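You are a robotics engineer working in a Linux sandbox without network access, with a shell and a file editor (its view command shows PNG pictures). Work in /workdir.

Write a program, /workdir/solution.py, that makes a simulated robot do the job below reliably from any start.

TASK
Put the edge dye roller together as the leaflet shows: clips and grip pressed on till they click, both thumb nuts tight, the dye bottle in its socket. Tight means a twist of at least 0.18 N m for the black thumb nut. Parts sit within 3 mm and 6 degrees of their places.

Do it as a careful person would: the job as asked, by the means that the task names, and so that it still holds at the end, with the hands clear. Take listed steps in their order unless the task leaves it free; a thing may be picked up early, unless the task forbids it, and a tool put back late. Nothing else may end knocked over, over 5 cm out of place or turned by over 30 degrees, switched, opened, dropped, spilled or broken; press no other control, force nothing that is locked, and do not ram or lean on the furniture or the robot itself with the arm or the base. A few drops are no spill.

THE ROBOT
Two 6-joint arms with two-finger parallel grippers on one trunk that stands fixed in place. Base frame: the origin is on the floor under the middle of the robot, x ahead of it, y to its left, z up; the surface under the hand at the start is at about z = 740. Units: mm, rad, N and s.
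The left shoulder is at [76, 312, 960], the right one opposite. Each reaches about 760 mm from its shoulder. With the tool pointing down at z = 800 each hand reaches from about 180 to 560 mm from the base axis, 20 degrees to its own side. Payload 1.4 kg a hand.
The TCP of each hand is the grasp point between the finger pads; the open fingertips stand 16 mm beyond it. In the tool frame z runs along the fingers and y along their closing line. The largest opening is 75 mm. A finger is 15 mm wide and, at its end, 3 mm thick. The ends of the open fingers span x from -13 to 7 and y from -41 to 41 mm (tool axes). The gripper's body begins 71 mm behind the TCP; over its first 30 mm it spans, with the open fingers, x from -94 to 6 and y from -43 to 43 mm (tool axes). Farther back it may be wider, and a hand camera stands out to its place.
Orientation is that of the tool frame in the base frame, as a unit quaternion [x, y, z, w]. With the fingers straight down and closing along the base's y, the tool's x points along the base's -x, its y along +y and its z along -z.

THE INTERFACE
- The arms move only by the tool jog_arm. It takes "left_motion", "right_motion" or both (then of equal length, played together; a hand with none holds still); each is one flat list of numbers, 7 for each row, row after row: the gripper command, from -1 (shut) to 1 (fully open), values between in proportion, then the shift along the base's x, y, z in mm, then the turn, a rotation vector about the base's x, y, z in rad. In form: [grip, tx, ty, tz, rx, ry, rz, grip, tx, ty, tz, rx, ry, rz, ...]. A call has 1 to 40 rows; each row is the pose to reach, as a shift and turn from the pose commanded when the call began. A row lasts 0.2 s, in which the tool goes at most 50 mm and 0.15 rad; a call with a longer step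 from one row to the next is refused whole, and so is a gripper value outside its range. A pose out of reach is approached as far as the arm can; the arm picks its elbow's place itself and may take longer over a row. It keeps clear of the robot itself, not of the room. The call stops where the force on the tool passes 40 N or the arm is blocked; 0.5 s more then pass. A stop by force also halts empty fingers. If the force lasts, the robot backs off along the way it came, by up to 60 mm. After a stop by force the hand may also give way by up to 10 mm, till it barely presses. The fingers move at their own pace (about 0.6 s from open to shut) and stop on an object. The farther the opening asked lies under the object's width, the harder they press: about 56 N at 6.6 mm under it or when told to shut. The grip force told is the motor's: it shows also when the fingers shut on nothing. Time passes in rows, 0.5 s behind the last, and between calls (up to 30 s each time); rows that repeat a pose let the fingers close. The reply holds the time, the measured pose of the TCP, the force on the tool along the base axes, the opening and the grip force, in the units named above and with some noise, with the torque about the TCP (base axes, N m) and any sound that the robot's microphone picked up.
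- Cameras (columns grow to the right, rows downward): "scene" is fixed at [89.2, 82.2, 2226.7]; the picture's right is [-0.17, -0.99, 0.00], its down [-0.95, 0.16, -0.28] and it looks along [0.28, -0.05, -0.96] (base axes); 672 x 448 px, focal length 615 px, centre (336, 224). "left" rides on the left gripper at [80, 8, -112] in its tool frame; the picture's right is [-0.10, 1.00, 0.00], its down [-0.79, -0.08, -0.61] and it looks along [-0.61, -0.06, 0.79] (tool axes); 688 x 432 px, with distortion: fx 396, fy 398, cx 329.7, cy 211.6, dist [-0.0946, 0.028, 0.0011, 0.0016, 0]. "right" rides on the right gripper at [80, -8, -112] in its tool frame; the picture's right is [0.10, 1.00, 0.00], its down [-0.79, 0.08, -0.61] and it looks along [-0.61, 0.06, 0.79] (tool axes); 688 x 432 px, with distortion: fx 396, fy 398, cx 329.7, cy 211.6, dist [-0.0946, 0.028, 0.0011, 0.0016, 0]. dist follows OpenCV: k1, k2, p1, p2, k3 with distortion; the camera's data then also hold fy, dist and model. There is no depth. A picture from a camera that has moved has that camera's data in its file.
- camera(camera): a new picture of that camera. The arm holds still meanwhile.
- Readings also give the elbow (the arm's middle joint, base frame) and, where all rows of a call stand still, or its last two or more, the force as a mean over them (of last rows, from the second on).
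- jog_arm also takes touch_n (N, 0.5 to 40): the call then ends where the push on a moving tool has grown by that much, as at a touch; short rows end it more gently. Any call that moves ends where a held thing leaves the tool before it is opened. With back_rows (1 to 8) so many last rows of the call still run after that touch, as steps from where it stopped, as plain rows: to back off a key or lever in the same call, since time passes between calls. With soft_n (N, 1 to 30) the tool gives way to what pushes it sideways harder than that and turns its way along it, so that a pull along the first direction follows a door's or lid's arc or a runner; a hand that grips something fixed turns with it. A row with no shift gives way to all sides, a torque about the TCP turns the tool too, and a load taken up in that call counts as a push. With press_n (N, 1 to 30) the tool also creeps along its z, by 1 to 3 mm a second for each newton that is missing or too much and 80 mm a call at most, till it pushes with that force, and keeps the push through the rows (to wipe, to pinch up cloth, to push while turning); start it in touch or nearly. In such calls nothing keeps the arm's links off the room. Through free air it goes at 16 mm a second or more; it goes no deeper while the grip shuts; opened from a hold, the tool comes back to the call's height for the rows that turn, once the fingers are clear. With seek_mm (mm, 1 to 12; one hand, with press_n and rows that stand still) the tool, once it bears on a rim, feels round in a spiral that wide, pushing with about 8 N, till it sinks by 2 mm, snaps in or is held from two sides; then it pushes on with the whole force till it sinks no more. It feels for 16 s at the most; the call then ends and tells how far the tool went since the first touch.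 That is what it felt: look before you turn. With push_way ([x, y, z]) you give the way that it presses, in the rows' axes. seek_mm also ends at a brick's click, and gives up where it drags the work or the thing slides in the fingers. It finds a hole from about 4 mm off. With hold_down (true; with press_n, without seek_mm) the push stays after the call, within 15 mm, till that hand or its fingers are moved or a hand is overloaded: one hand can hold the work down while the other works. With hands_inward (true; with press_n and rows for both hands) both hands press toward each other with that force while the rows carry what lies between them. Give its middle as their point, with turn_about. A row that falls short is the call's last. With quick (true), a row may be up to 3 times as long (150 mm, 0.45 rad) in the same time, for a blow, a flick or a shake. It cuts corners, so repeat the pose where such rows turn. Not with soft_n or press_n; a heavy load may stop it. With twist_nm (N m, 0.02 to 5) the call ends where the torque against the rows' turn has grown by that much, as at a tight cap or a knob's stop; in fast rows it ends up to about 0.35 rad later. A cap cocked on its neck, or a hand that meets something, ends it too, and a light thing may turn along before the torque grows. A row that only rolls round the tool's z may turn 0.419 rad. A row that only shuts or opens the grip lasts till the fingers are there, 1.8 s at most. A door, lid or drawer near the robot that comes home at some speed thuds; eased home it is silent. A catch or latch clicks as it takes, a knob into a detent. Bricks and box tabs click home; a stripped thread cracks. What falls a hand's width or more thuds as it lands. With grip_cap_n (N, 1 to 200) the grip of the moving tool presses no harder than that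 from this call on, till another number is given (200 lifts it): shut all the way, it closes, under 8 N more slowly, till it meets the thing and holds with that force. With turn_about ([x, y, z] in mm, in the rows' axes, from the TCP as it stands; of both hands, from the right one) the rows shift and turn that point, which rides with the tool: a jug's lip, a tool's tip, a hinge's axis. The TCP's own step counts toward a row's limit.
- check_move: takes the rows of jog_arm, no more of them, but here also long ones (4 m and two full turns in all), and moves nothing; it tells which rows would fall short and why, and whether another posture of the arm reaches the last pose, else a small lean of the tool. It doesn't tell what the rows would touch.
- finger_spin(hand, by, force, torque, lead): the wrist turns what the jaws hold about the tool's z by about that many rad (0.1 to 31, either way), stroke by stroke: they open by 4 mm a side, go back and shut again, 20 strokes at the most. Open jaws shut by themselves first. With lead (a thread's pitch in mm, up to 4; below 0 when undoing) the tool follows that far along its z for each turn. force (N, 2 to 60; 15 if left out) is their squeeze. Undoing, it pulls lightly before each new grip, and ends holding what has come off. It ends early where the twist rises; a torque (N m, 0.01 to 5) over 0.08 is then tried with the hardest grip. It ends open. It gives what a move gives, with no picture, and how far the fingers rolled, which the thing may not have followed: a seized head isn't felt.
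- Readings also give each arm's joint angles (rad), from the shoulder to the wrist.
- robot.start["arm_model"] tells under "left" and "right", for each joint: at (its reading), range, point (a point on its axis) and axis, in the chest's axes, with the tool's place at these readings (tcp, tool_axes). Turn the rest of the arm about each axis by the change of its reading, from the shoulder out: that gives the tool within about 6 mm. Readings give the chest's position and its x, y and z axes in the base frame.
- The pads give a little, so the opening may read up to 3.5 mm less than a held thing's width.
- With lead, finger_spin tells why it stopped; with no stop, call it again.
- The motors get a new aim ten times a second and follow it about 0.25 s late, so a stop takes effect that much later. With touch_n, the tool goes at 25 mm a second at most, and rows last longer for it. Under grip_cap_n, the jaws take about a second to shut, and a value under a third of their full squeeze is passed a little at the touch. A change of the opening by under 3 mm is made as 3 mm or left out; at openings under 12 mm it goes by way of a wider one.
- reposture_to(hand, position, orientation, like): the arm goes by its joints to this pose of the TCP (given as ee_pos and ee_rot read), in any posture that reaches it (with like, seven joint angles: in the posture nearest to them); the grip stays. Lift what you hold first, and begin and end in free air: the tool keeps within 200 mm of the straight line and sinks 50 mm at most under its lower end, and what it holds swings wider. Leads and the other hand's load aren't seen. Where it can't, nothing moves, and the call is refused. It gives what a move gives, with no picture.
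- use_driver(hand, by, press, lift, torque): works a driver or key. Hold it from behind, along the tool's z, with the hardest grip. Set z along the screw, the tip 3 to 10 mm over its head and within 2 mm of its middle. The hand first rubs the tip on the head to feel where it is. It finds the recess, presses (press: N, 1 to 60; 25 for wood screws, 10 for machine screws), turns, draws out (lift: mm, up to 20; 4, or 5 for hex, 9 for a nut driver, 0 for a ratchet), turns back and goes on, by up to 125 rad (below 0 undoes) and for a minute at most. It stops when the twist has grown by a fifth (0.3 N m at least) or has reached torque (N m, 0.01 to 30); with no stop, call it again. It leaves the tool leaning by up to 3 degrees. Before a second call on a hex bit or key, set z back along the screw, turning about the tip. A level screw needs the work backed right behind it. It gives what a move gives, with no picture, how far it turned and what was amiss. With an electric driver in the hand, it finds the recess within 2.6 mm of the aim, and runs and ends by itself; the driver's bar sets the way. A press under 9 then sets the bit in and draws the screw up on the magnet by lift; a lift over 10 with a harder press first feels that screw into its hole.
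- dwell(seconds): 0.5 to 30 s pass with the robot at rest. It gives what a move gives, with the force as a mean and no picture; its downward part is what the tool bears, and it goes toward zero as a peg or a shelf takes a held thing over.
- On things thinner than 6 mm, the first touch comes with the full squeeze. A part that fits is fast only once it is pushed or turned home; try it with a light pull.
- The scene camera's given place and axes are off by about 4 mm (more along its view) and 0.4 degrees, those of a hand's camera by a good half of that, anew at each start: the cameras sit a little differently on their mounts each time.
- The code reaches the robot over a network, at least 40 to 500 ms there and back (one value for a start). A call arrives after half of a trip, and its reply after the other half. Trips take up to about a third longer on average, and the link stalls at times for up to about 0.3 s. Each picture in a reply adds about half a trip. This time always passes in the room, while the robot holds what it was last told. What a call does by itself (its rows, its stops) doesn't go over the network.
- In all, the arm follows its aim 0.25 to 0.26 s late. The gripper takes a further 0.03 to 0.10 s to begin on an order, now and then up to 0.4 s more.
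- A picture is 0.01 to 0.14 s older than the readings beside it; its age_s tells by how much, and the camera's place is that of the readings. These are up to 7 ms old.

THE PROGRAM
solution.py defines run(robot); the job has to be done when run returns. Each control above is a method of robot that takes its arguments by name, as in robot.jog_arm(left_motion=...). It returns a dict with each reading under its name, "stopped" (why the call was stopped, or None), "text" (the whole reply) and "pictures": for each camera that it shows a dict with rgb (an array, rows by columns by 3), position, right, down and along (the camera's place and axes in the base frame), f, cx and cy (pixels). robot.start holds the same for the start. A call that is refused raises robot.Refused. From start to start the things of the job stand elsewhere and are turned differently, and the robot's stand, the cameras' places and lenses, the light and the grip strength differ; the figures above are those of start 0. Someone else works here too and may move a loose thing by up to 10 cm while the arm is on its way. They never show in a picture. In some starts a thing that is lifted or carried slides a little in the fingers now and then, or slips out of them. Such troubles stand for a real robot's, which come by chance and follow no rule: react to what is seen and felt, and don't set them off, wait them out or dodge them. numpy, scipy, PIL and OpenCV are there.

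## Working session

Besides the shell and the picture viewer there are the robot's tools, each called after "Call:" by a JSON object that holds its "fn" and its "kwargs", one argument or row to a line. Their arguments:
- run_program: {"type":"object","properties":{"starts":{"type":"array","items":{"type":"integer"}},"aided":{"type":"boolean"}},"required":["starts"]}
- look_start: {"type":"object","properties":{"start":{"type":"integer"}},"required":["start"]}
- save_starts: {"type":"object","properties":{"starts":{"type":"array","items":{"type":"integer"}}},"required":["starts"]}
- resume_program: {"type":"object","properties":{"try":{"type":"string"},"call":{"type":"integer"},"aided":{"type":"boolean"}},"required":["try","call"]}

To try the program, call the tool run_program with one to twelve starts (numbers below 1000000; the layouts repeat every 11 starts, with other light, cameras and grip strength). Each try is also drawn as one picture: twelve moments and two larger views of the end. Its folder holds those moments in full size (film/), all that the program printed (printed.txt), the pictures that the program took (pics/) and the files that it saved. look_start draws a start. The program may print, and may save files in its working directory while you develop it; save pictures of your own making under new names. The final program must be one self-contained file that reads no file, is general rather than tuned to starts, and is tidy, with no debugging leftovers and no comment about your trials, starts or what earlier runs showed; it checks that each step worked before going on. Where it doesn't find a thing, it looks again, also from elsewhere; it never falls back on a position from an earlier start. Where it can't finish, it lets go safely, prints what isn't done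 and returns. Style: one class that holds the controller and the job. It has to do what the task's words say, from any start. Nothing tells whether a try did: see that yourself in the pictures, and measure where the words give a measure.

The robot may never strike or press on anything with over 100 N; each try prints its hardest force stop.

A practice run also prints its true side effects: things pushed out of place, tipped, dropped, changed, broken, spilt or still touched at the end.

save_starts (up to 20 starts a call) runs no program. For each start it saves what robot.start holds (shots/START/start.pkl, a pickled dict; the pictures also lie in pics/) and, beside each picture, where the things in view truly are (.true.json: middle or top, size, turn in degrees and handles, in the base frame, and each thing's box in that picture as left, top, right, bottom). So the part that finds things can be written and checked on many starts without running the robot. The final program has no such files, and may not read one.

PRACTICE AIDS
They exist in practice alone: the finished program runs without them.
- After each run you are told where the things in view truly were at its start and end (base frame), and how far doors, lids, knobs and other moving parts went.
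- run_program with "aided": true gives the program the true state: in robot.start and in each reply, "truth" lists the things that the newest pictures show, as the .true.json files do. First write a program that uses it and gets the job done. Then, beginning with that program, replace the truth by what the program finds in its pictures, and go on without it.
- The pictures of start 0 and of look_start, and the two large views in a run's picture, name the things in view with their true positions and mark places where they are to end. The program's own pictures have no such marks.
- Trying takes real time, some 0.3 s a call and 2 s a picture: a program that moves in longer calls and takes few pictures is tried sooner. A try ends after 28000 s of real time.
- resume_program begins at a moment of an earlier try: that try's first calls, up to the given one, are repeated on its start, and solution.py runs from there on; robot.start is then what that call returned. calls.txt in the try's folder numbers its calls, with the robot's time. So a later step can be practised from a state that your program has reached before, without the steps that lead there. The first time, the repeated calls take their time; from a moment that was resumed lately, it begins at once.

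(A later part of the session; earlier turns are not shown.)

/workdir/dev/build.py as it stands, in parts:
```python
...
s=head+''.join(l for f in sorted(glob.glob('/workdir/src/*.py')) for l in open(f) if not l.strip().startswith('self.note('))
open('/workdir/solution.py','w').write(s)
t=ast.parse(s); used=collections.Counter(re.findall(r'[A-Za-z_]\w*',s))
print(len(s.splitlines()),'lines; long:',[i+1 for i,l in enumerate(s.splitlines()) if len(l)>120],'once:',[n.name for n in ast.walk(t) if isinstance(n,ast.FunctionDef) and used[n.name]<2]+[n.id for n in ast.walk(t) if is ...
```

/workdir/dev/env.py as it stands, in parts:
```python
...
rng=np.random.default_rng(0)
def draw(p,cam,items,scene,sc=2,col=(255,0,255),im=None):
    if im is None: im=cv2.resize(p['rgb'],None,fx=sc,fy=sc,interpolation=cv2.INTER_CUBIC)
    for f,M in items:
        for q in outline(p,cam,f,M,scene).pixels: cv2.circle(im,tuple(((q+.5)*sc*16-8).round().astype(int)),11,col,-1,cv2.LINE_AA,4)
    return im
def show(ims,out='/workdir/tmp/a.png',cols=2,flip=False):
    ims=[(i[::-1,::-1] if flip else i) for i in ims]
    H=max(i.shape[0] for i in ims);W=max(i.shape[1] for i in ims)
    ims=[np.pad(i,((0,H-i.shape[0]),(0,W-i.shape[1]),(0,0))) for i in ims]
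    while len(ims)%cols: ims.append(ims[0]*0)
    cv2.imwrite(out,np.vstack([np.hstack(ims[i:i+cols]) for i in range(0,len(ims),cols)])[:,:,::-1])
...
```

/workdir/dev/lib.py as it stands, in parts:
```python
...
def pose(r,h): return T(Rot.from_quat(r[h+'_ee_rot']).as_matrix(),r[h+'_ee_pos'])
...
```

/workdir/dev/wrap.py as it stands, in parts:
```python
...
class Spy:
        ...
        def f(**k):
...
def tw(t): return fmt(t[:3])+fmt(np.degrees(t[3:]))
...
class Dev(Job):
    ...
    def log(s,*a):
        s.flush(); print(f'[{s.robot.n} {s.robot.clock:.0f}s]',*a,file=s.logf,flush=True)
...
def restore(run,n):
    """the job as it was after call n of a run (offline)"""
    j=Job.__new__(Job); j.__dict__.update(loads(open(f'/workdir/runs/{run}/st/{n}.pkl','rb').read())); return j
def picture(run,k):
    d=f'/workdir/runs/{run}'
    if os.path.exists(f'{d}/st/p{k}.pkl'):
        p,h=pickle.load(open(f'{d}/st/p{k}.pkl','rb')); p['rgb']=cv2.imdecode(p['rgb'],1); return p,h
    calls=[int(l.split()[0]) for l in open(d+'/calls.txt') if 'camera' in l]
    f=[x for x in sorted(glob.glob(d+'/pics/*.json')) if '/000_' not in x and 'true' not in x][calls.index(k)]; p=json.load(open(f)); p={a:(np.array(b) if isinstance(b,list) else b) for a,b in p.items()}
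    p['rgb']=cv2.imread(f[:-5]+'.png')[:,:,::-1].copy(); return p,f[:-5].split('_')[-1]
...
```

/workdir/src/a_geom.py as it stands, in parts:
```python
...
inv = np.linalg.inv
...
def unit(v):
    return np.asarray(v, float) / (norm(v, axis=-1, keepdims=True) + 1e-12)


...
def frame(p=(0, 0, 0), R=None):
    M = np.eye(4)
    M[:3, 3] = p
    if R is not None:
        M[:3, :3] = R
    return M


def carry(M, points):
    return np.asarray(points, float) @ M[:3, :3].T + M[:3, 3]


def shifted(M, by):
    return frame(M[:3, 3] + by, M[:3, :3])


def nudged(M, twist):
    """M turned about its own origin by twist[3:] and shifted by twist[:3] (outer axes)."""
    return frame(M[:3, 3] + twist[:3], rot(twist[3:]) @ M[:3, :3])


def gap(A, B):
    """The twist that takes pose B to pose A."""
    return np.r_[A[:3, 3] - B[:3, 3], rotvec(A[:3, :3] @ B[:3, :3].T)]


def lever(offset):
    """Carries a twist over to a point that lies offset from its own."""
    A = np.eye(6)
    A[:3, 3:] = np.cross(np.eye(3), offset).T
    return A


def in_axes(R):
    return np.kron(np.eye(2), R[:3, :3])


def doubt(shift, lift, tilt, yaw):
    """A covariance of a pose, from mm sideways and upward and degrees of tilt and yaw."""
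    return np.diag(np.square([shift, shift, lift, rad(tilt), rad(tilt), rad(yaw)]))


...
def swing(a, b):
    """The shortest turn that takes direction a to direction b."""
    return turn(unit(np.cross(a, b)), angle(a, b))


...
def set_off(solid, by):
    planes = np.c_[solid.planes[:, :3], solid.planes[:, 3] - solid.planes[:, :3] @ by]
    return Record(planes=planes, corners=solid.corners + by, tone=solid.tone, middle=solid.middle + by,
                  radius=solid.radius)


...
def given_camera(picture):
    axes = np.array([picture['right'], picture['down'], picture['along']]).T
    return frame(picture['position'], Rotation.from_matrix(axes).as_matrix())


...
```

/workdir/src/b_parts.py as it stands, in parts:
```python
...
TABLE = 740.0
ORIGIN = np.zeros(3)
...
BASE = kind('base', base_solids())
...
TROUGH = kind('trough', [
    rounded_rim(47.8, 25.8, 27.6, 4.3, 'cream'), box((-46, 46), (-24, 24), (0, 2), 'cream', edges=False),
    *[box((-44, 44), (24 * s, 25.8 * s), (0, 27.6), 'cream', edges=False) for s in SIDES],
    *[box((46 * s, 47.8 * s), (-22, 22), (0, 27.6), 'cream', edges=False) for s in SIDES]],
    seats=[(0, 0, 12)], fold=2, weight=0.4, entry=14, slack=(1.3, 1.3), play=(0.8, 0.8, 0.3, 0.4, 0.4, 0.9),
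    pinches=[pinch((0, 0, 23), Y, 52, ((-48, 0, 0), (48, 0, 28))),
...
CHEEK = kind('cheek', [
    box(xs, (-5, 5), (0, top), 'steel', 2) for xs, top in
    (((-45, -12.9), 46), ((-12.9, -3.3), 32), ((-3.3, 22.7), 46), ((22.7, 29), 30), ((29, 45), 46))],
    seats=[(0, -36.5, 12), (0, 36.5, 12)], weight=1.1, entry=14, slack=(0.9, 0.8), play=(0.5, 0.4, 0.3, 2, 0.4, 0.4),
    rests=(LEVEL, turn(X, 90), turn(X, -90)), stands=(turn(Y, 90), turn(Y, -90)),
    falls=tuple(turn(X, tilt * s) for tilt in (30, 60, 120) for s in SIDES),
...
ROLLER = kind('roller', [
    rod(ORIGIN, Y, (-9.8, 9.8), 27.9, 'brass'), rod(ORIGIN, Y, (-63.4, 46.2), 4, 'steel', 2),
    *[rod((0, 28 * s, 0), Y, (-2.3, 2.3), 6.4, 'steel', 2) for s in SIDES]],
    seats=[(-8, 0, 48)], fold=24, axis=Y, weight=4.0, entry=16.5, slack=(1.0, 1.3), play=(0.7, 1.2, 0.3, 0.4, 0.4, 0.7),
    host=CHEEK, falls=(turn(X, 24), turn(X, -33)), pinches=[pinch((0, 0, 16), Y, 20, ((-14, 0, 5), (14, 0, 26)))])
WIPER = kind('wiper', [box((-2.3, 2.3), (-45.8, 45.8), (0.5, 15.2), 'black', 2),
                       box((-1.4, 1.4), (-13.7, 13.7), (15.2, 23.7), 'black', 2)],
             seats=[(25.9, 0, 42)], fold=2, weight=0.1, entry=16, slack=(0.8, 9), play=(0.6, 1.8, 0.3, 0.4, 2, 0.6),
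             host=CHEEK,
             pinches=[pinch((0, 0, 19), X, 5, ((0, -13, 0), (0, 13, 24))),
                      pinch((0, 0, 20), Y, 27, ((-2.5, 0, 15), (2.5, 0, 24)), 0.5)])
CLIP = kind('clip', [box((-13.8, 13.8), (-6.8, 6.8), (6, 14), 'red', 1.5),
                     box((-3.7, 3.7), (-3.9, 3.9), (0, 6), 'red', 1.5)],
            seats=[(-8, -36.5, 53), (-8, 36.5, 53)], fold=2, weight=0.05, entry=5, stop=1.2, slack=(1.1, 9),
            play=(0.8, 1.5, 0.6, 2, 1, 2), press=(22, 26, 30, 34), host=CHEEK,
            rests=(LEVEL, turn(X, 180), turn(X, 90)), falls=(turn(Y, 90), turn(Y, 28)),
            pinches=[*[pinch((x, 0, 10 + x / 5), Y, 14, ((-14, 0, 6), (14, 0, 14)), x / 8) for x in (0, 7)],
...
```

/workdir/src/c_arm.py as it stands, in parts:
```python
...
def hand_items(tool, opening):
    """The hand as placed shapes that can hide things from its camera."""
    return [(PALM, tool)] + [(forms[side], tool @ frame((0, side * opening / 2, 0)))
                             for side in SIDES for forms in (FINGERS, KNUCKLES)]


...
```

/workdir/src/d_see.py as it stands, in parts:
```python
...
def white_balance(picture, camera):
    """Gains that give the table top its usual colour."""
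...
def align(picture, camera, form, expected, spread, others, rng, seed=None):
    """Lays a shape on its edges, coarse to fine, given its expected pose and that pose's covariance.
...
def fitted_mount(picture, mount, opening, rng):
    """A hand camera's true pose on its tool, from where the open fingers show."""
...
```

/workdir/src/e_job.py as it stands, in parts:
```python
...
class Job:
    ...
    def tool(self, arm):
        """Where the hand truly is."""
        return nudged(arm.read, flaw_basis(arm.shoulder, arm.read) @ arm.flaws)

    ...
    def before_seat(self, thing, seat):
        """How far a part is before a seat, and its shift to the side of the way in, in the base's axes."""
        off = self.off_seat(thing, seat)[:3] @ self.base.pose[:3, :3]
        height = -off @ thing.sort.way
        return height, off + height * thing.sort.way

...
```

View /workdir/tmp/b0.png

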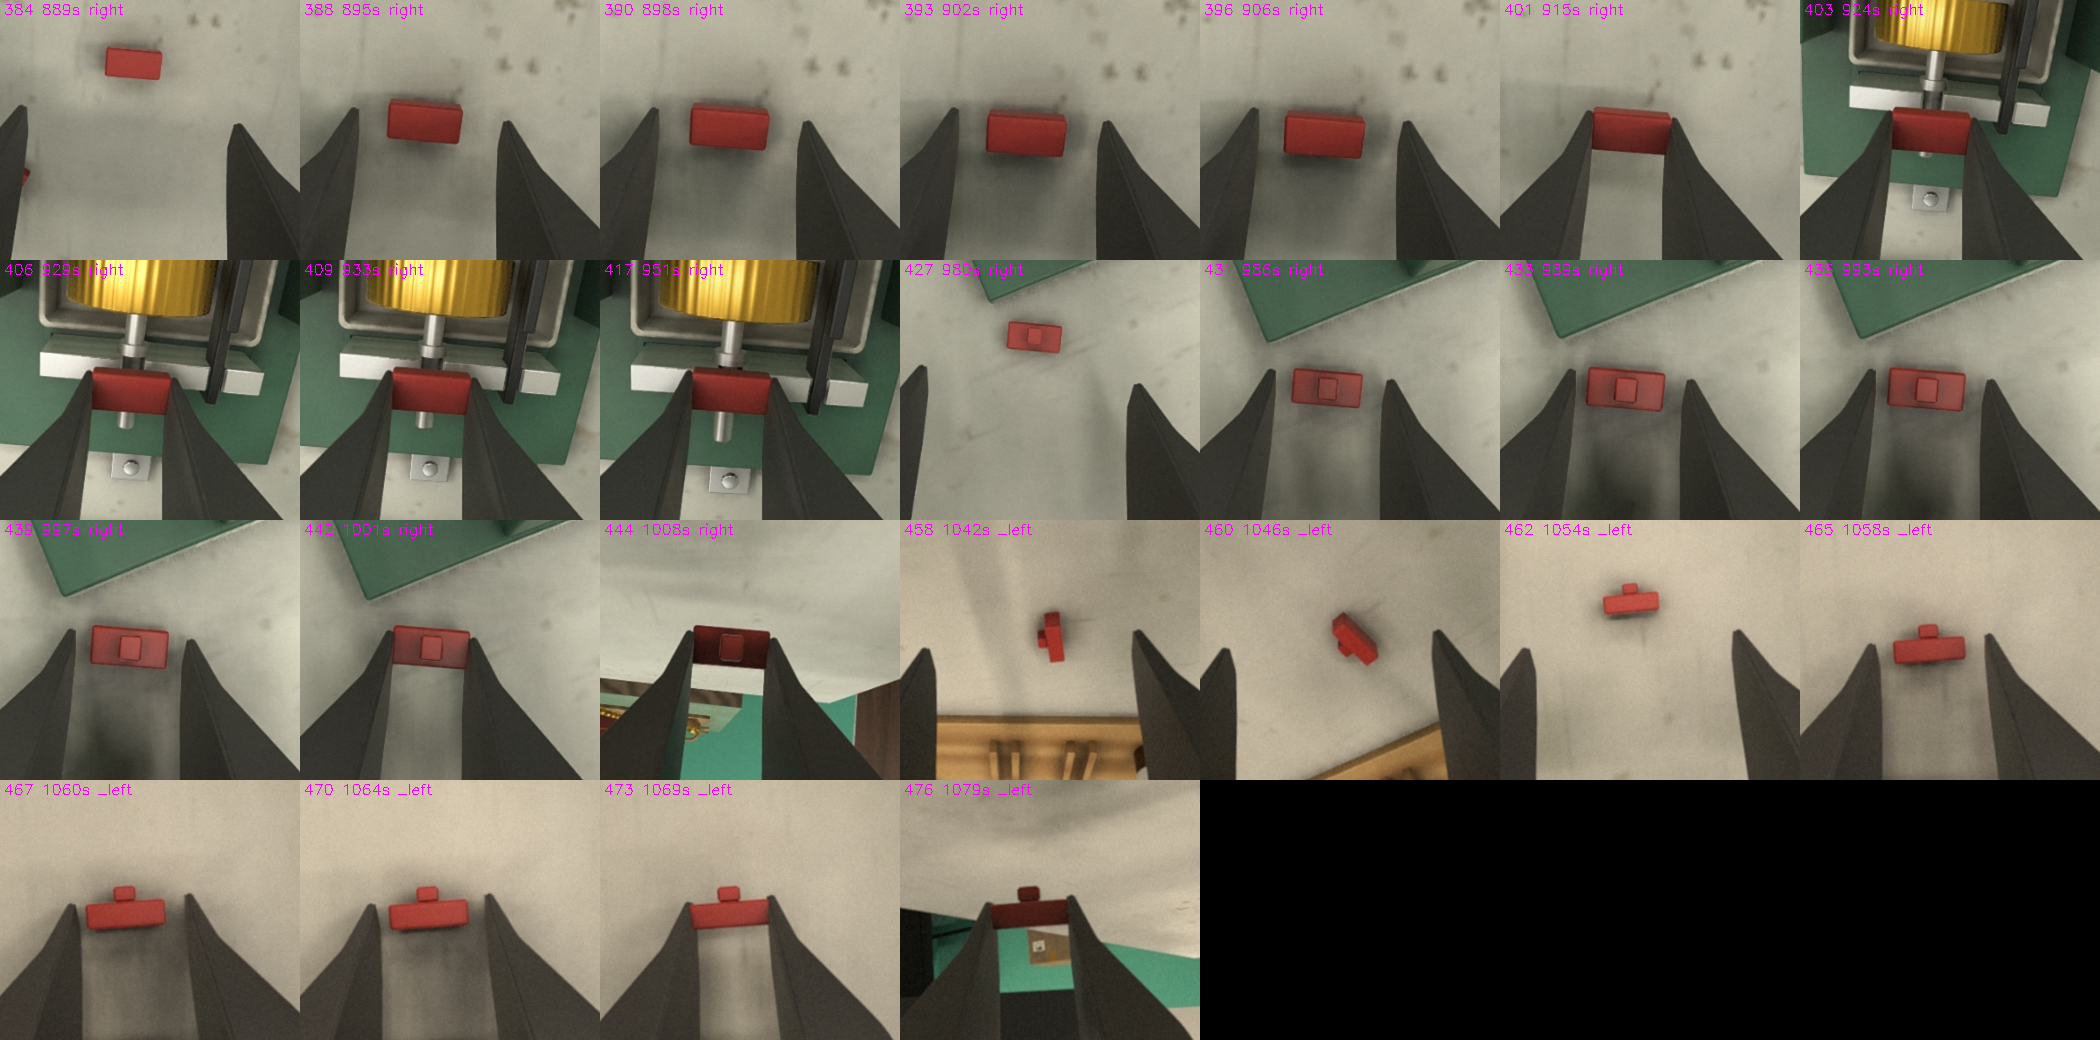

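View /workdir/tmp/b1.png

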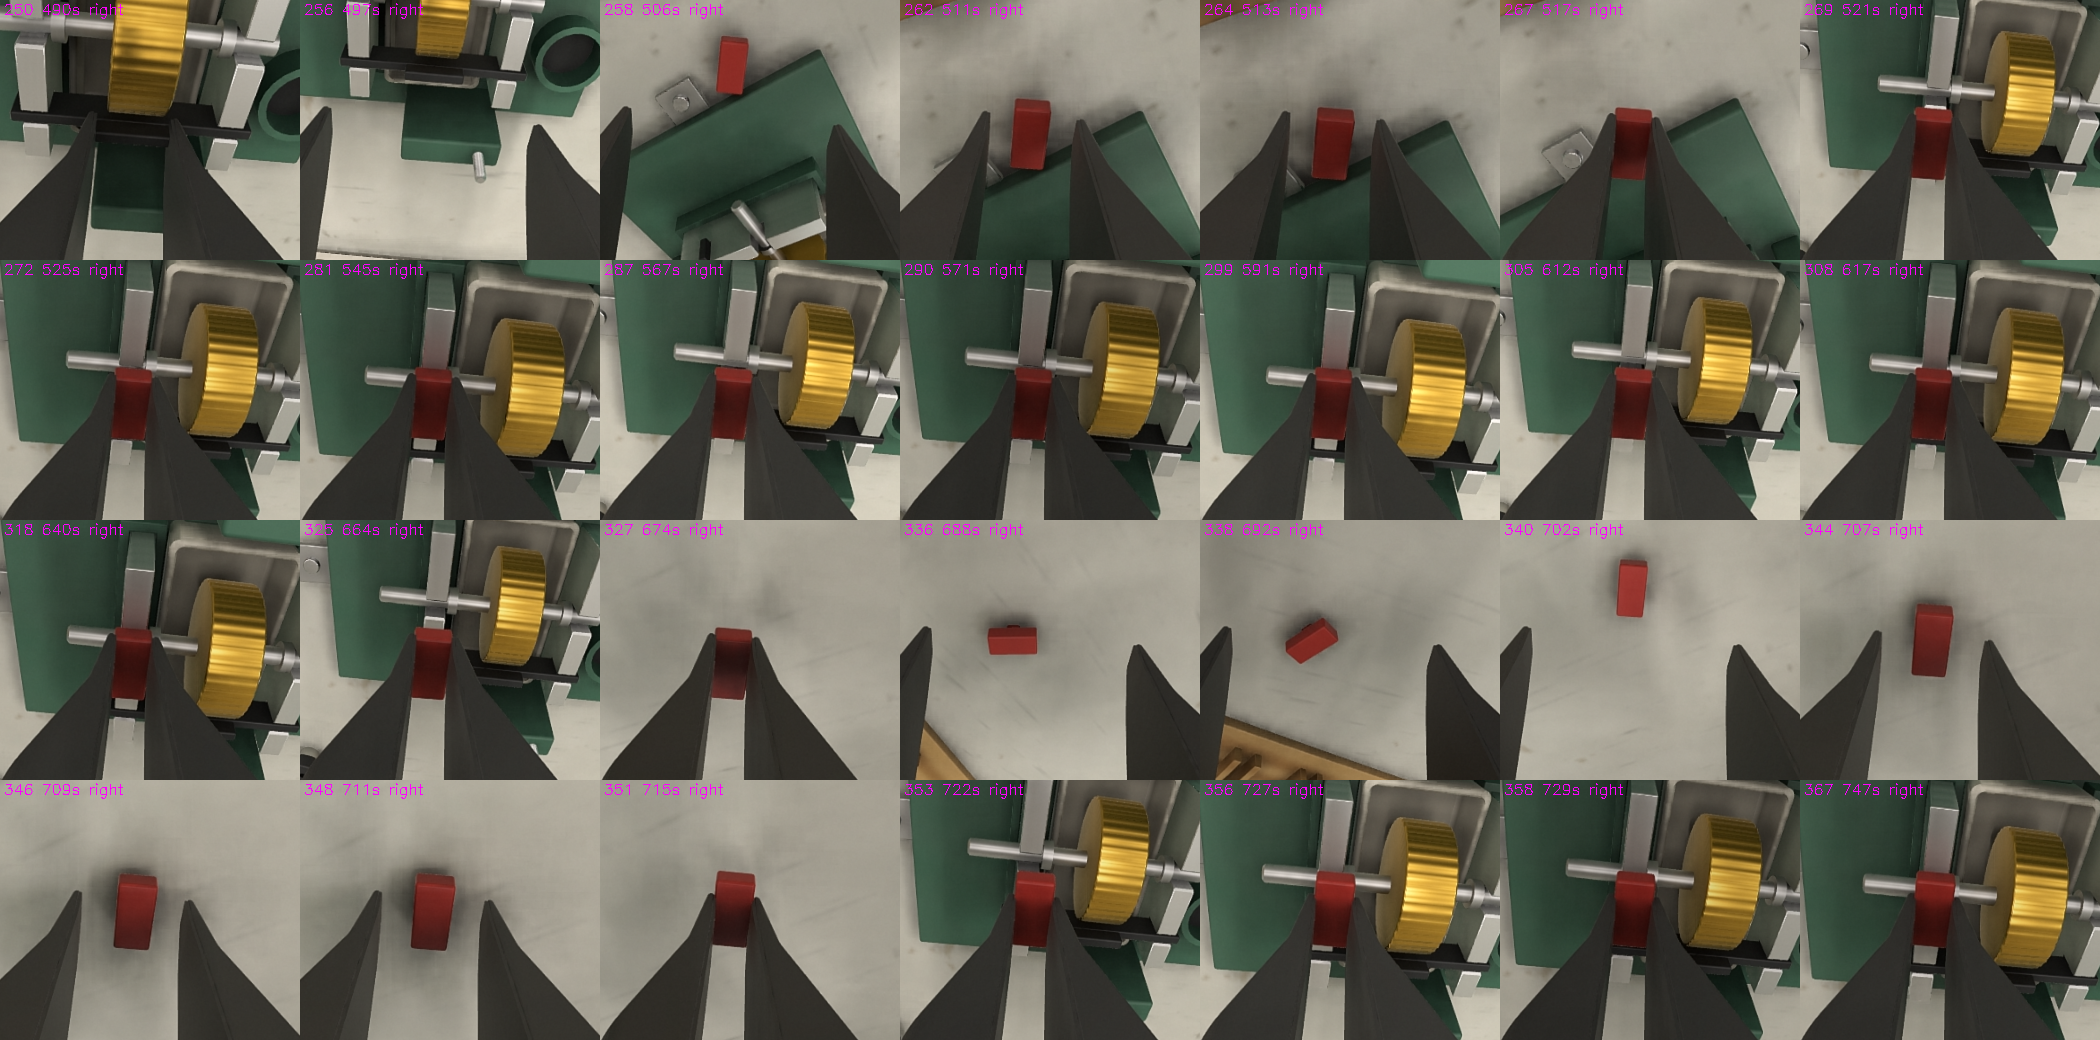

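```bash
cd /workdir; cat > tmp/t58.py <<'E'
exec(open('/workdir/dev/wrap.py').read())
def load(f):
    p=json.load(open(f)); p={a:(np.array(b) if isinstance(b,list) else b) for a,b in p.items()}; p['rgb']=cv2.imread(f[:-5]+'.png')[:,:,::-1].copy(); return p
ims=[]
forms=[(BASE.form,ORIGIN)]+[(s.form,q[:3,3]) for s in (TROUGH,CHEEK,ROLLER,WIPER) for q in s.seats]
ALL=Record(solids=[set_off(s,p) for f,p in forms for s in f.solids],rows=np.concatenate([f.rows+np.outer((1,0,0,0),p) for f,p in forms]),tones=np.concatenate([f.tones for f,_ in forms]),middle=BASE.middle,radius=BASE.radius)
for run,b,ks,w in (('022_start155',(483,-200),(281,299,318,367),13.4),('022_start165',(533,-50),(284,301,320,417),27.3)):
    d=f'/workdir/runs/{run}'; p0=load(d+'/pics/000_right.json'); g=white_balance(p0,given_camera(p0)); p0['levels']=p0['rgb']*g
    given=frame((80,-8,-112),Rotation.from_matrix(np.array([(0.10,1,0),(-.79,.08,-.61),(-.61,.06,.79)]).T).as_matrix())
    mount=fitted_mount(p0,given,75,rng)
    for k in ks:
        p,h=picture(run,k); p['levels']=p['rgb']*g; tool=given_camera(p)@inv(given); cam=tool@mount; hands=hand_items(tool,w); B=frame((*b,TABLE)); seat=B@CLIP.seats[0]
        L=lever(B[:3,3]-tool[:3,3]); fb=max([align(p,cam,ALL,nudged(B,L@(rng.normal(size=6)*np.r_[3,3,3,.04,.04,.04])),L@doubt(8,8,5,5)@L.T,hands+[(CLIP.form,seat)],rng) for _ in range(8)],key=lambda f:f.agreement)
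        fb=align(p,cam,ALL,fb.pose,L@doubt(2,2,1,1)@L.T,hands+[(CLIP.form,fb.pose@CLIP.seats[0])],rng); seat=fb.pose@CLIP.seats[0]; res=[]
        for _ in range(8):
            loc=inv(tool)@shifted(seat,1.5*Z); ax=loc[:3,:3]@(Y if w<20 else X); loc=frame(loc[:3,3],swing(ax,Y*np.sign(ax[1]))@loc[:3,:3]); loc=shifted(loc,-Y*carry(loc,(0,0,10))[1])
            S=in_axes(tool)@lever(loc[:3,3]-(0,0,13))@np.diag(np.square([2,.3,2,.015,.1,.015]))@lever(loc[:3,3]-(0,0,13)).T@in_axes(tool).T
            res.append(align(p,cam,CLIP.form,nudged(tool@loc,np.linalg.cholesky(S)@rng.normal(size=6)*.5),S,hands+[(ALL,fb.pose)],rng))
        res.sort(key=lambda f:-f.agreement); f=res[0]; tips=carry(inv(f.pose)@tool,[(7,w/2,16),(-5.4,w/2,16)])
        print(run[-3:],k,f'base {fb.agreement:.2f}',[f'{r.agreement:.2f}'+tw(gap(inv(seat)@r.pose,np.eye(4))) for r in res[:2]],'tips',tips.round(1).tolist(),flush=True)
        it=[(CLIP.form,f.pose),(ALL,fb.pose)]; ims.append(draw(p,cam,it,hands+it,3)[240:780,760:1310])
show(ims,cols=4)
E
timeout 300 python3 tmp/t58.py
```

```text
155 281 base 0.63 ['0.62(1.1 -0.2 0.1)(-0.4 -5.0 0.0)', '0.61(-1.0 -0.4 2.1)(0.3 -0.5 0.2)'] tips [[-14.4, 6.8, 12.5], [-2.0, 6.7, 12.4]]
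155 299 base 0.62 ['0.61(-1.7 -0.7 2.2)(-0.7 -0.7 -0.2)', '0.57(-1.4 -0.6 1.9)(-0.1 -0.9 -0.3)'] tips [[-13.1, 7.2, 9.1], [-0.8, 7.0, 10.0]]
155 318 base 0.63 ['0.61(1.1 -0.7 0.3)(-2.7 -5.4 -0.8)', '0.60(-0.8 -0.8 2.0)(-1.8 -0.9 -1.0)'] tips [[-14.4, 6.8, 12.3], [-2.0, 6.7, 12.3]]
155 367 base 0.63 ['0.64(-0.2 -0.1 0.9)(0.1 -0.5 0.2)', '0.64(-0.1 -0.1 0.9)(-0.0 -0.5 0.1)'] tips [[-6.9, 6.8, 10.9], [5.5, 6.9, 10.7]]
165 284 base 0.52 ['0.69(0.1 -2.2 0.2)(-6.4 0.4 0.2)', '0.68(0.2 -2.0 0.4)(-6.4 -0.2 0.6)'] tips [[13.6, 8.0, 9.9], [13.8, -4.4, 9.8]]
165 301 base 0.54 ['0.68(0.3 -2.4 0.0)(-6.9 -0.5 1.0)', '0.68(0.3 -2.4 0.0)(-6.9 -0.9 1.2)'] tips [[13.6, 8.0, 9.7], [13.7, -4.4, 9.6]]
165 320 base 0.50 ['0.68(0.1 -1.7 -0.0)(-7.5 -1.1 0.9)', '0.68(0.1 -1.8 -0.2)(-7.5 -1.1 0.8)'] tips [[13.7, 7.9, 9.5], [13.8, -4.5, 9.4]]
165 417 base 0.55 ['0.68(0.3 -0.7 -0.6)(0.4 -0.7 -0.1)', '0.67(0.2 -0.6 -0.4)(0.3 -0.5 -0.3)'] tips [[13.7, 6.5, 10.6], [13.7, -5.7, 8.1]]
```

```bash
cd /workdir; cat > tmp/t59.py <<'E'
exec(open('/workdir/dev/wrap.py').read())
import re
rows=[]
for f in sorted(glob.glob('/workdir/runs/01[89]_start*/log.txt')+glob.glob('/workdir/runs/020_start*/log.txt')):
    run=f.split('/')[-2]; L=open(f).read()
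    for blk in re.findall(r'PICK clip[^\n]*seat [01].*?(?=\] == )',L,re.S):
        pr=re.findall(r'\[(\d+) \d+s\] press clip (\d)',blk)
        if not pr or len(pr)>3 or 'MISHAP' in blk: continue
        seat=int(pr[0][1]); ys=[]
        for k in [int(pr[0][0])-1]+[int(p[0]) for p in pr]:
            j=restore(run,k); arm=[a for a in j.arms if a.load][0] if any(a.load for a in j.arms) else arm
            t=arm.load or t; ys.append(j.before_seat(t,seat)[1][1] if arm.load else np.nan)
            if len(ys)==1: to=unit((arm.shoulder-j.tool(arm)[:3,3])*(1,1,0)); z=j.tool(arm)[:3,2]; name=arm.name; w=arm.width
        k=int(pr[-1][0]); m=re.findall(r'press clip \d \(\S+ (\S+)',blk); ys[-1]=float(m[-1])
        # later sightings
        j=restore(run,k+1); later=[float(x) for x in ()]
        rows.append((to[1],ys[0],ys[-1]-ys[0],z[0],len(pr),w)); print(run[-3:],name[0],seat,f'to {to[1]:.2f} lean {z[0]:.2f} w {w:.0f}',np.round(ys,1),file=open('/workdir/tmp/ok.txt','a'))
R=np.array(rows); R=R[np.argsort(R[:,0])]
for part in np.array_split(R,6): print(len(part),'to_y %.2f before %.2f creep %.2f sd %.2f lean %.2f'%(part[:,0].mean(),part[:,1].mean(),part[:,2].mean(),part[:,2].std(),part[:,3].mean()))
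A=np.c_[R[:,0],R[:,0]*R[:,3]]; c=np.linalg.lstsq(A,R[:,2],rcond=None)[0]; print(c,(R[:,2]-A@c).std(),R[:,2].std())
E
rm tmp/ok.txt; timeout 300 python3 tmp/t59.py; sort -k5,5n tmp/ok.txt | awk 'NR%2' | head -32
```

```text
10 to_y -0.53 before -0.24 creep -0.60 sd 0.79 lean 0.44
10 to_y -0.42 before -0.16 creep -0.64 sd 0.51 lean 0.21
10 to_y -0.28 before -0.19 creep -0.19 sd 0.50 lean 0.17
10 to_y 0.36 before 0.15 creep -0.17 sd 0.54 lean 0.18
10 to_y 0.50 before 0.17 creep 0.71 sd 0.43 lean 0.49
9 to_y 0.57 before 0.18 creep 0.26 sd 0.84 lean 0.64
[0.84 0.11] 0.6600289080055136 0.7786665256444512
127 r 0 to -0.57 lean 0.52 w 13 [-0.3 -0.1]
149 r 0 to -0.57 lean 0.62 w 13 [-0.8 -0.9]
132 r 1 to -0.52 lean 0.38 w 13 [ 0.1 -0.7 -1.2]
154 r 1 to -0.52 lean 0.37 w 13 [ 0.  -1.8]
134 r 0 to -0.49 lean 0.40 w 13 [-0.9 -0.2]
121 r 0 to -0.42 lean 0.00 w 27 [-0.8 -0.4 -1.4]
125 r 0 to -0.42 lean 0.24 w 13 [ 0.   0.7 -0.4]
132 r 0 to -0.42 lean 0.26 w 13 [-0.1 -0.2 -0.9]
137 r 0 to -0.42 lean 0.25 w 13 [ 0.  -0.2]
143 r 0 to -0.42 lean 0.02 w 27 [ 0.3 -0.8 -1.1]
151 r 0 to -0.42 lean 0.26 w 13 [ 0.1 -0.1 -1.1]
136 r 0 to -0.41 lean -0.01 w 27 [-0.1 -0.7]
122 r 1 to -0.32 lean 0.72 w 13 [ 0.1 -0.8 -0.4 -0.6]
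144 r 1 to -0.31 lean -0.02 w 13 [-0.1 -1.1]
144 r 0 to -0.15 lean -0.01 w 13 [ 0.1 -0. ]
142 l 1 to 0.15 lean 0.00 w 13 [-0.1  0.   0.3]
131 l 0 to 0.31 lean 0.03 w 13 [-0.4 -0.3]
150 l 1 to 0.39 lean 0.60 w 13 [0.9 1.4 1.4]
138 l 1 to 0.41 lean -0.00 w 27 [-0.1 -0.7]
130 l 1 to 0.42 lean 0.12 w 13 [-0.1 -0.4 -0.7]
152 l 1 to 0.42 lean 0.61 w 13 [0.8 1.1 1.8 0.8]
128 l 0 to 0.49 lean 0.71 w 13 [-0.1  0.2  0.2]
145 l 1 to 0.49 lean 0.38 w 13 [0.7 1.3]
152 l 0 to 0.52 lean 0.37 w 13 [ 0.5 -0.2  1.4]
141 l 0 to 0.53 lean 0.27 w 13 [-0.2 -2.5 -2.8 -0.5]
125 l 1 to 0.56 lean 0.71 w 13 [ 0.6 -0.2]
126 l 1 to 0.57 lean 0.51 w 13 [0.9 1.3 1.5]
136 l 1 to 0.57 lean 0.71 w 13 [-0.6 -1.5]
147 l 1 to 0.57 lean 0.70 w 13 [0.5 2.4 1.8]
151 l 1 to 0.57 lean 0.70 w 13 [0.2 0.2]
```

```bash
cd /workdir; ls; ls src; wc -l src/*.py solution.py; cmp solution.py old/solution_022.py && echo same
```

```text
dev
old
pics
runs
shots
solution.py
src
start0
tmp
a_geom.py
b_parts.py
c_arm.py
d_see.py
e_job.py
   360 src/a_geom.py
   177 src/b_parts.py
   236 src/c_arm.py
   235 src/d_see.py
  1174 src/e_job.py
  2173 solution.py
  4355 total
same
```

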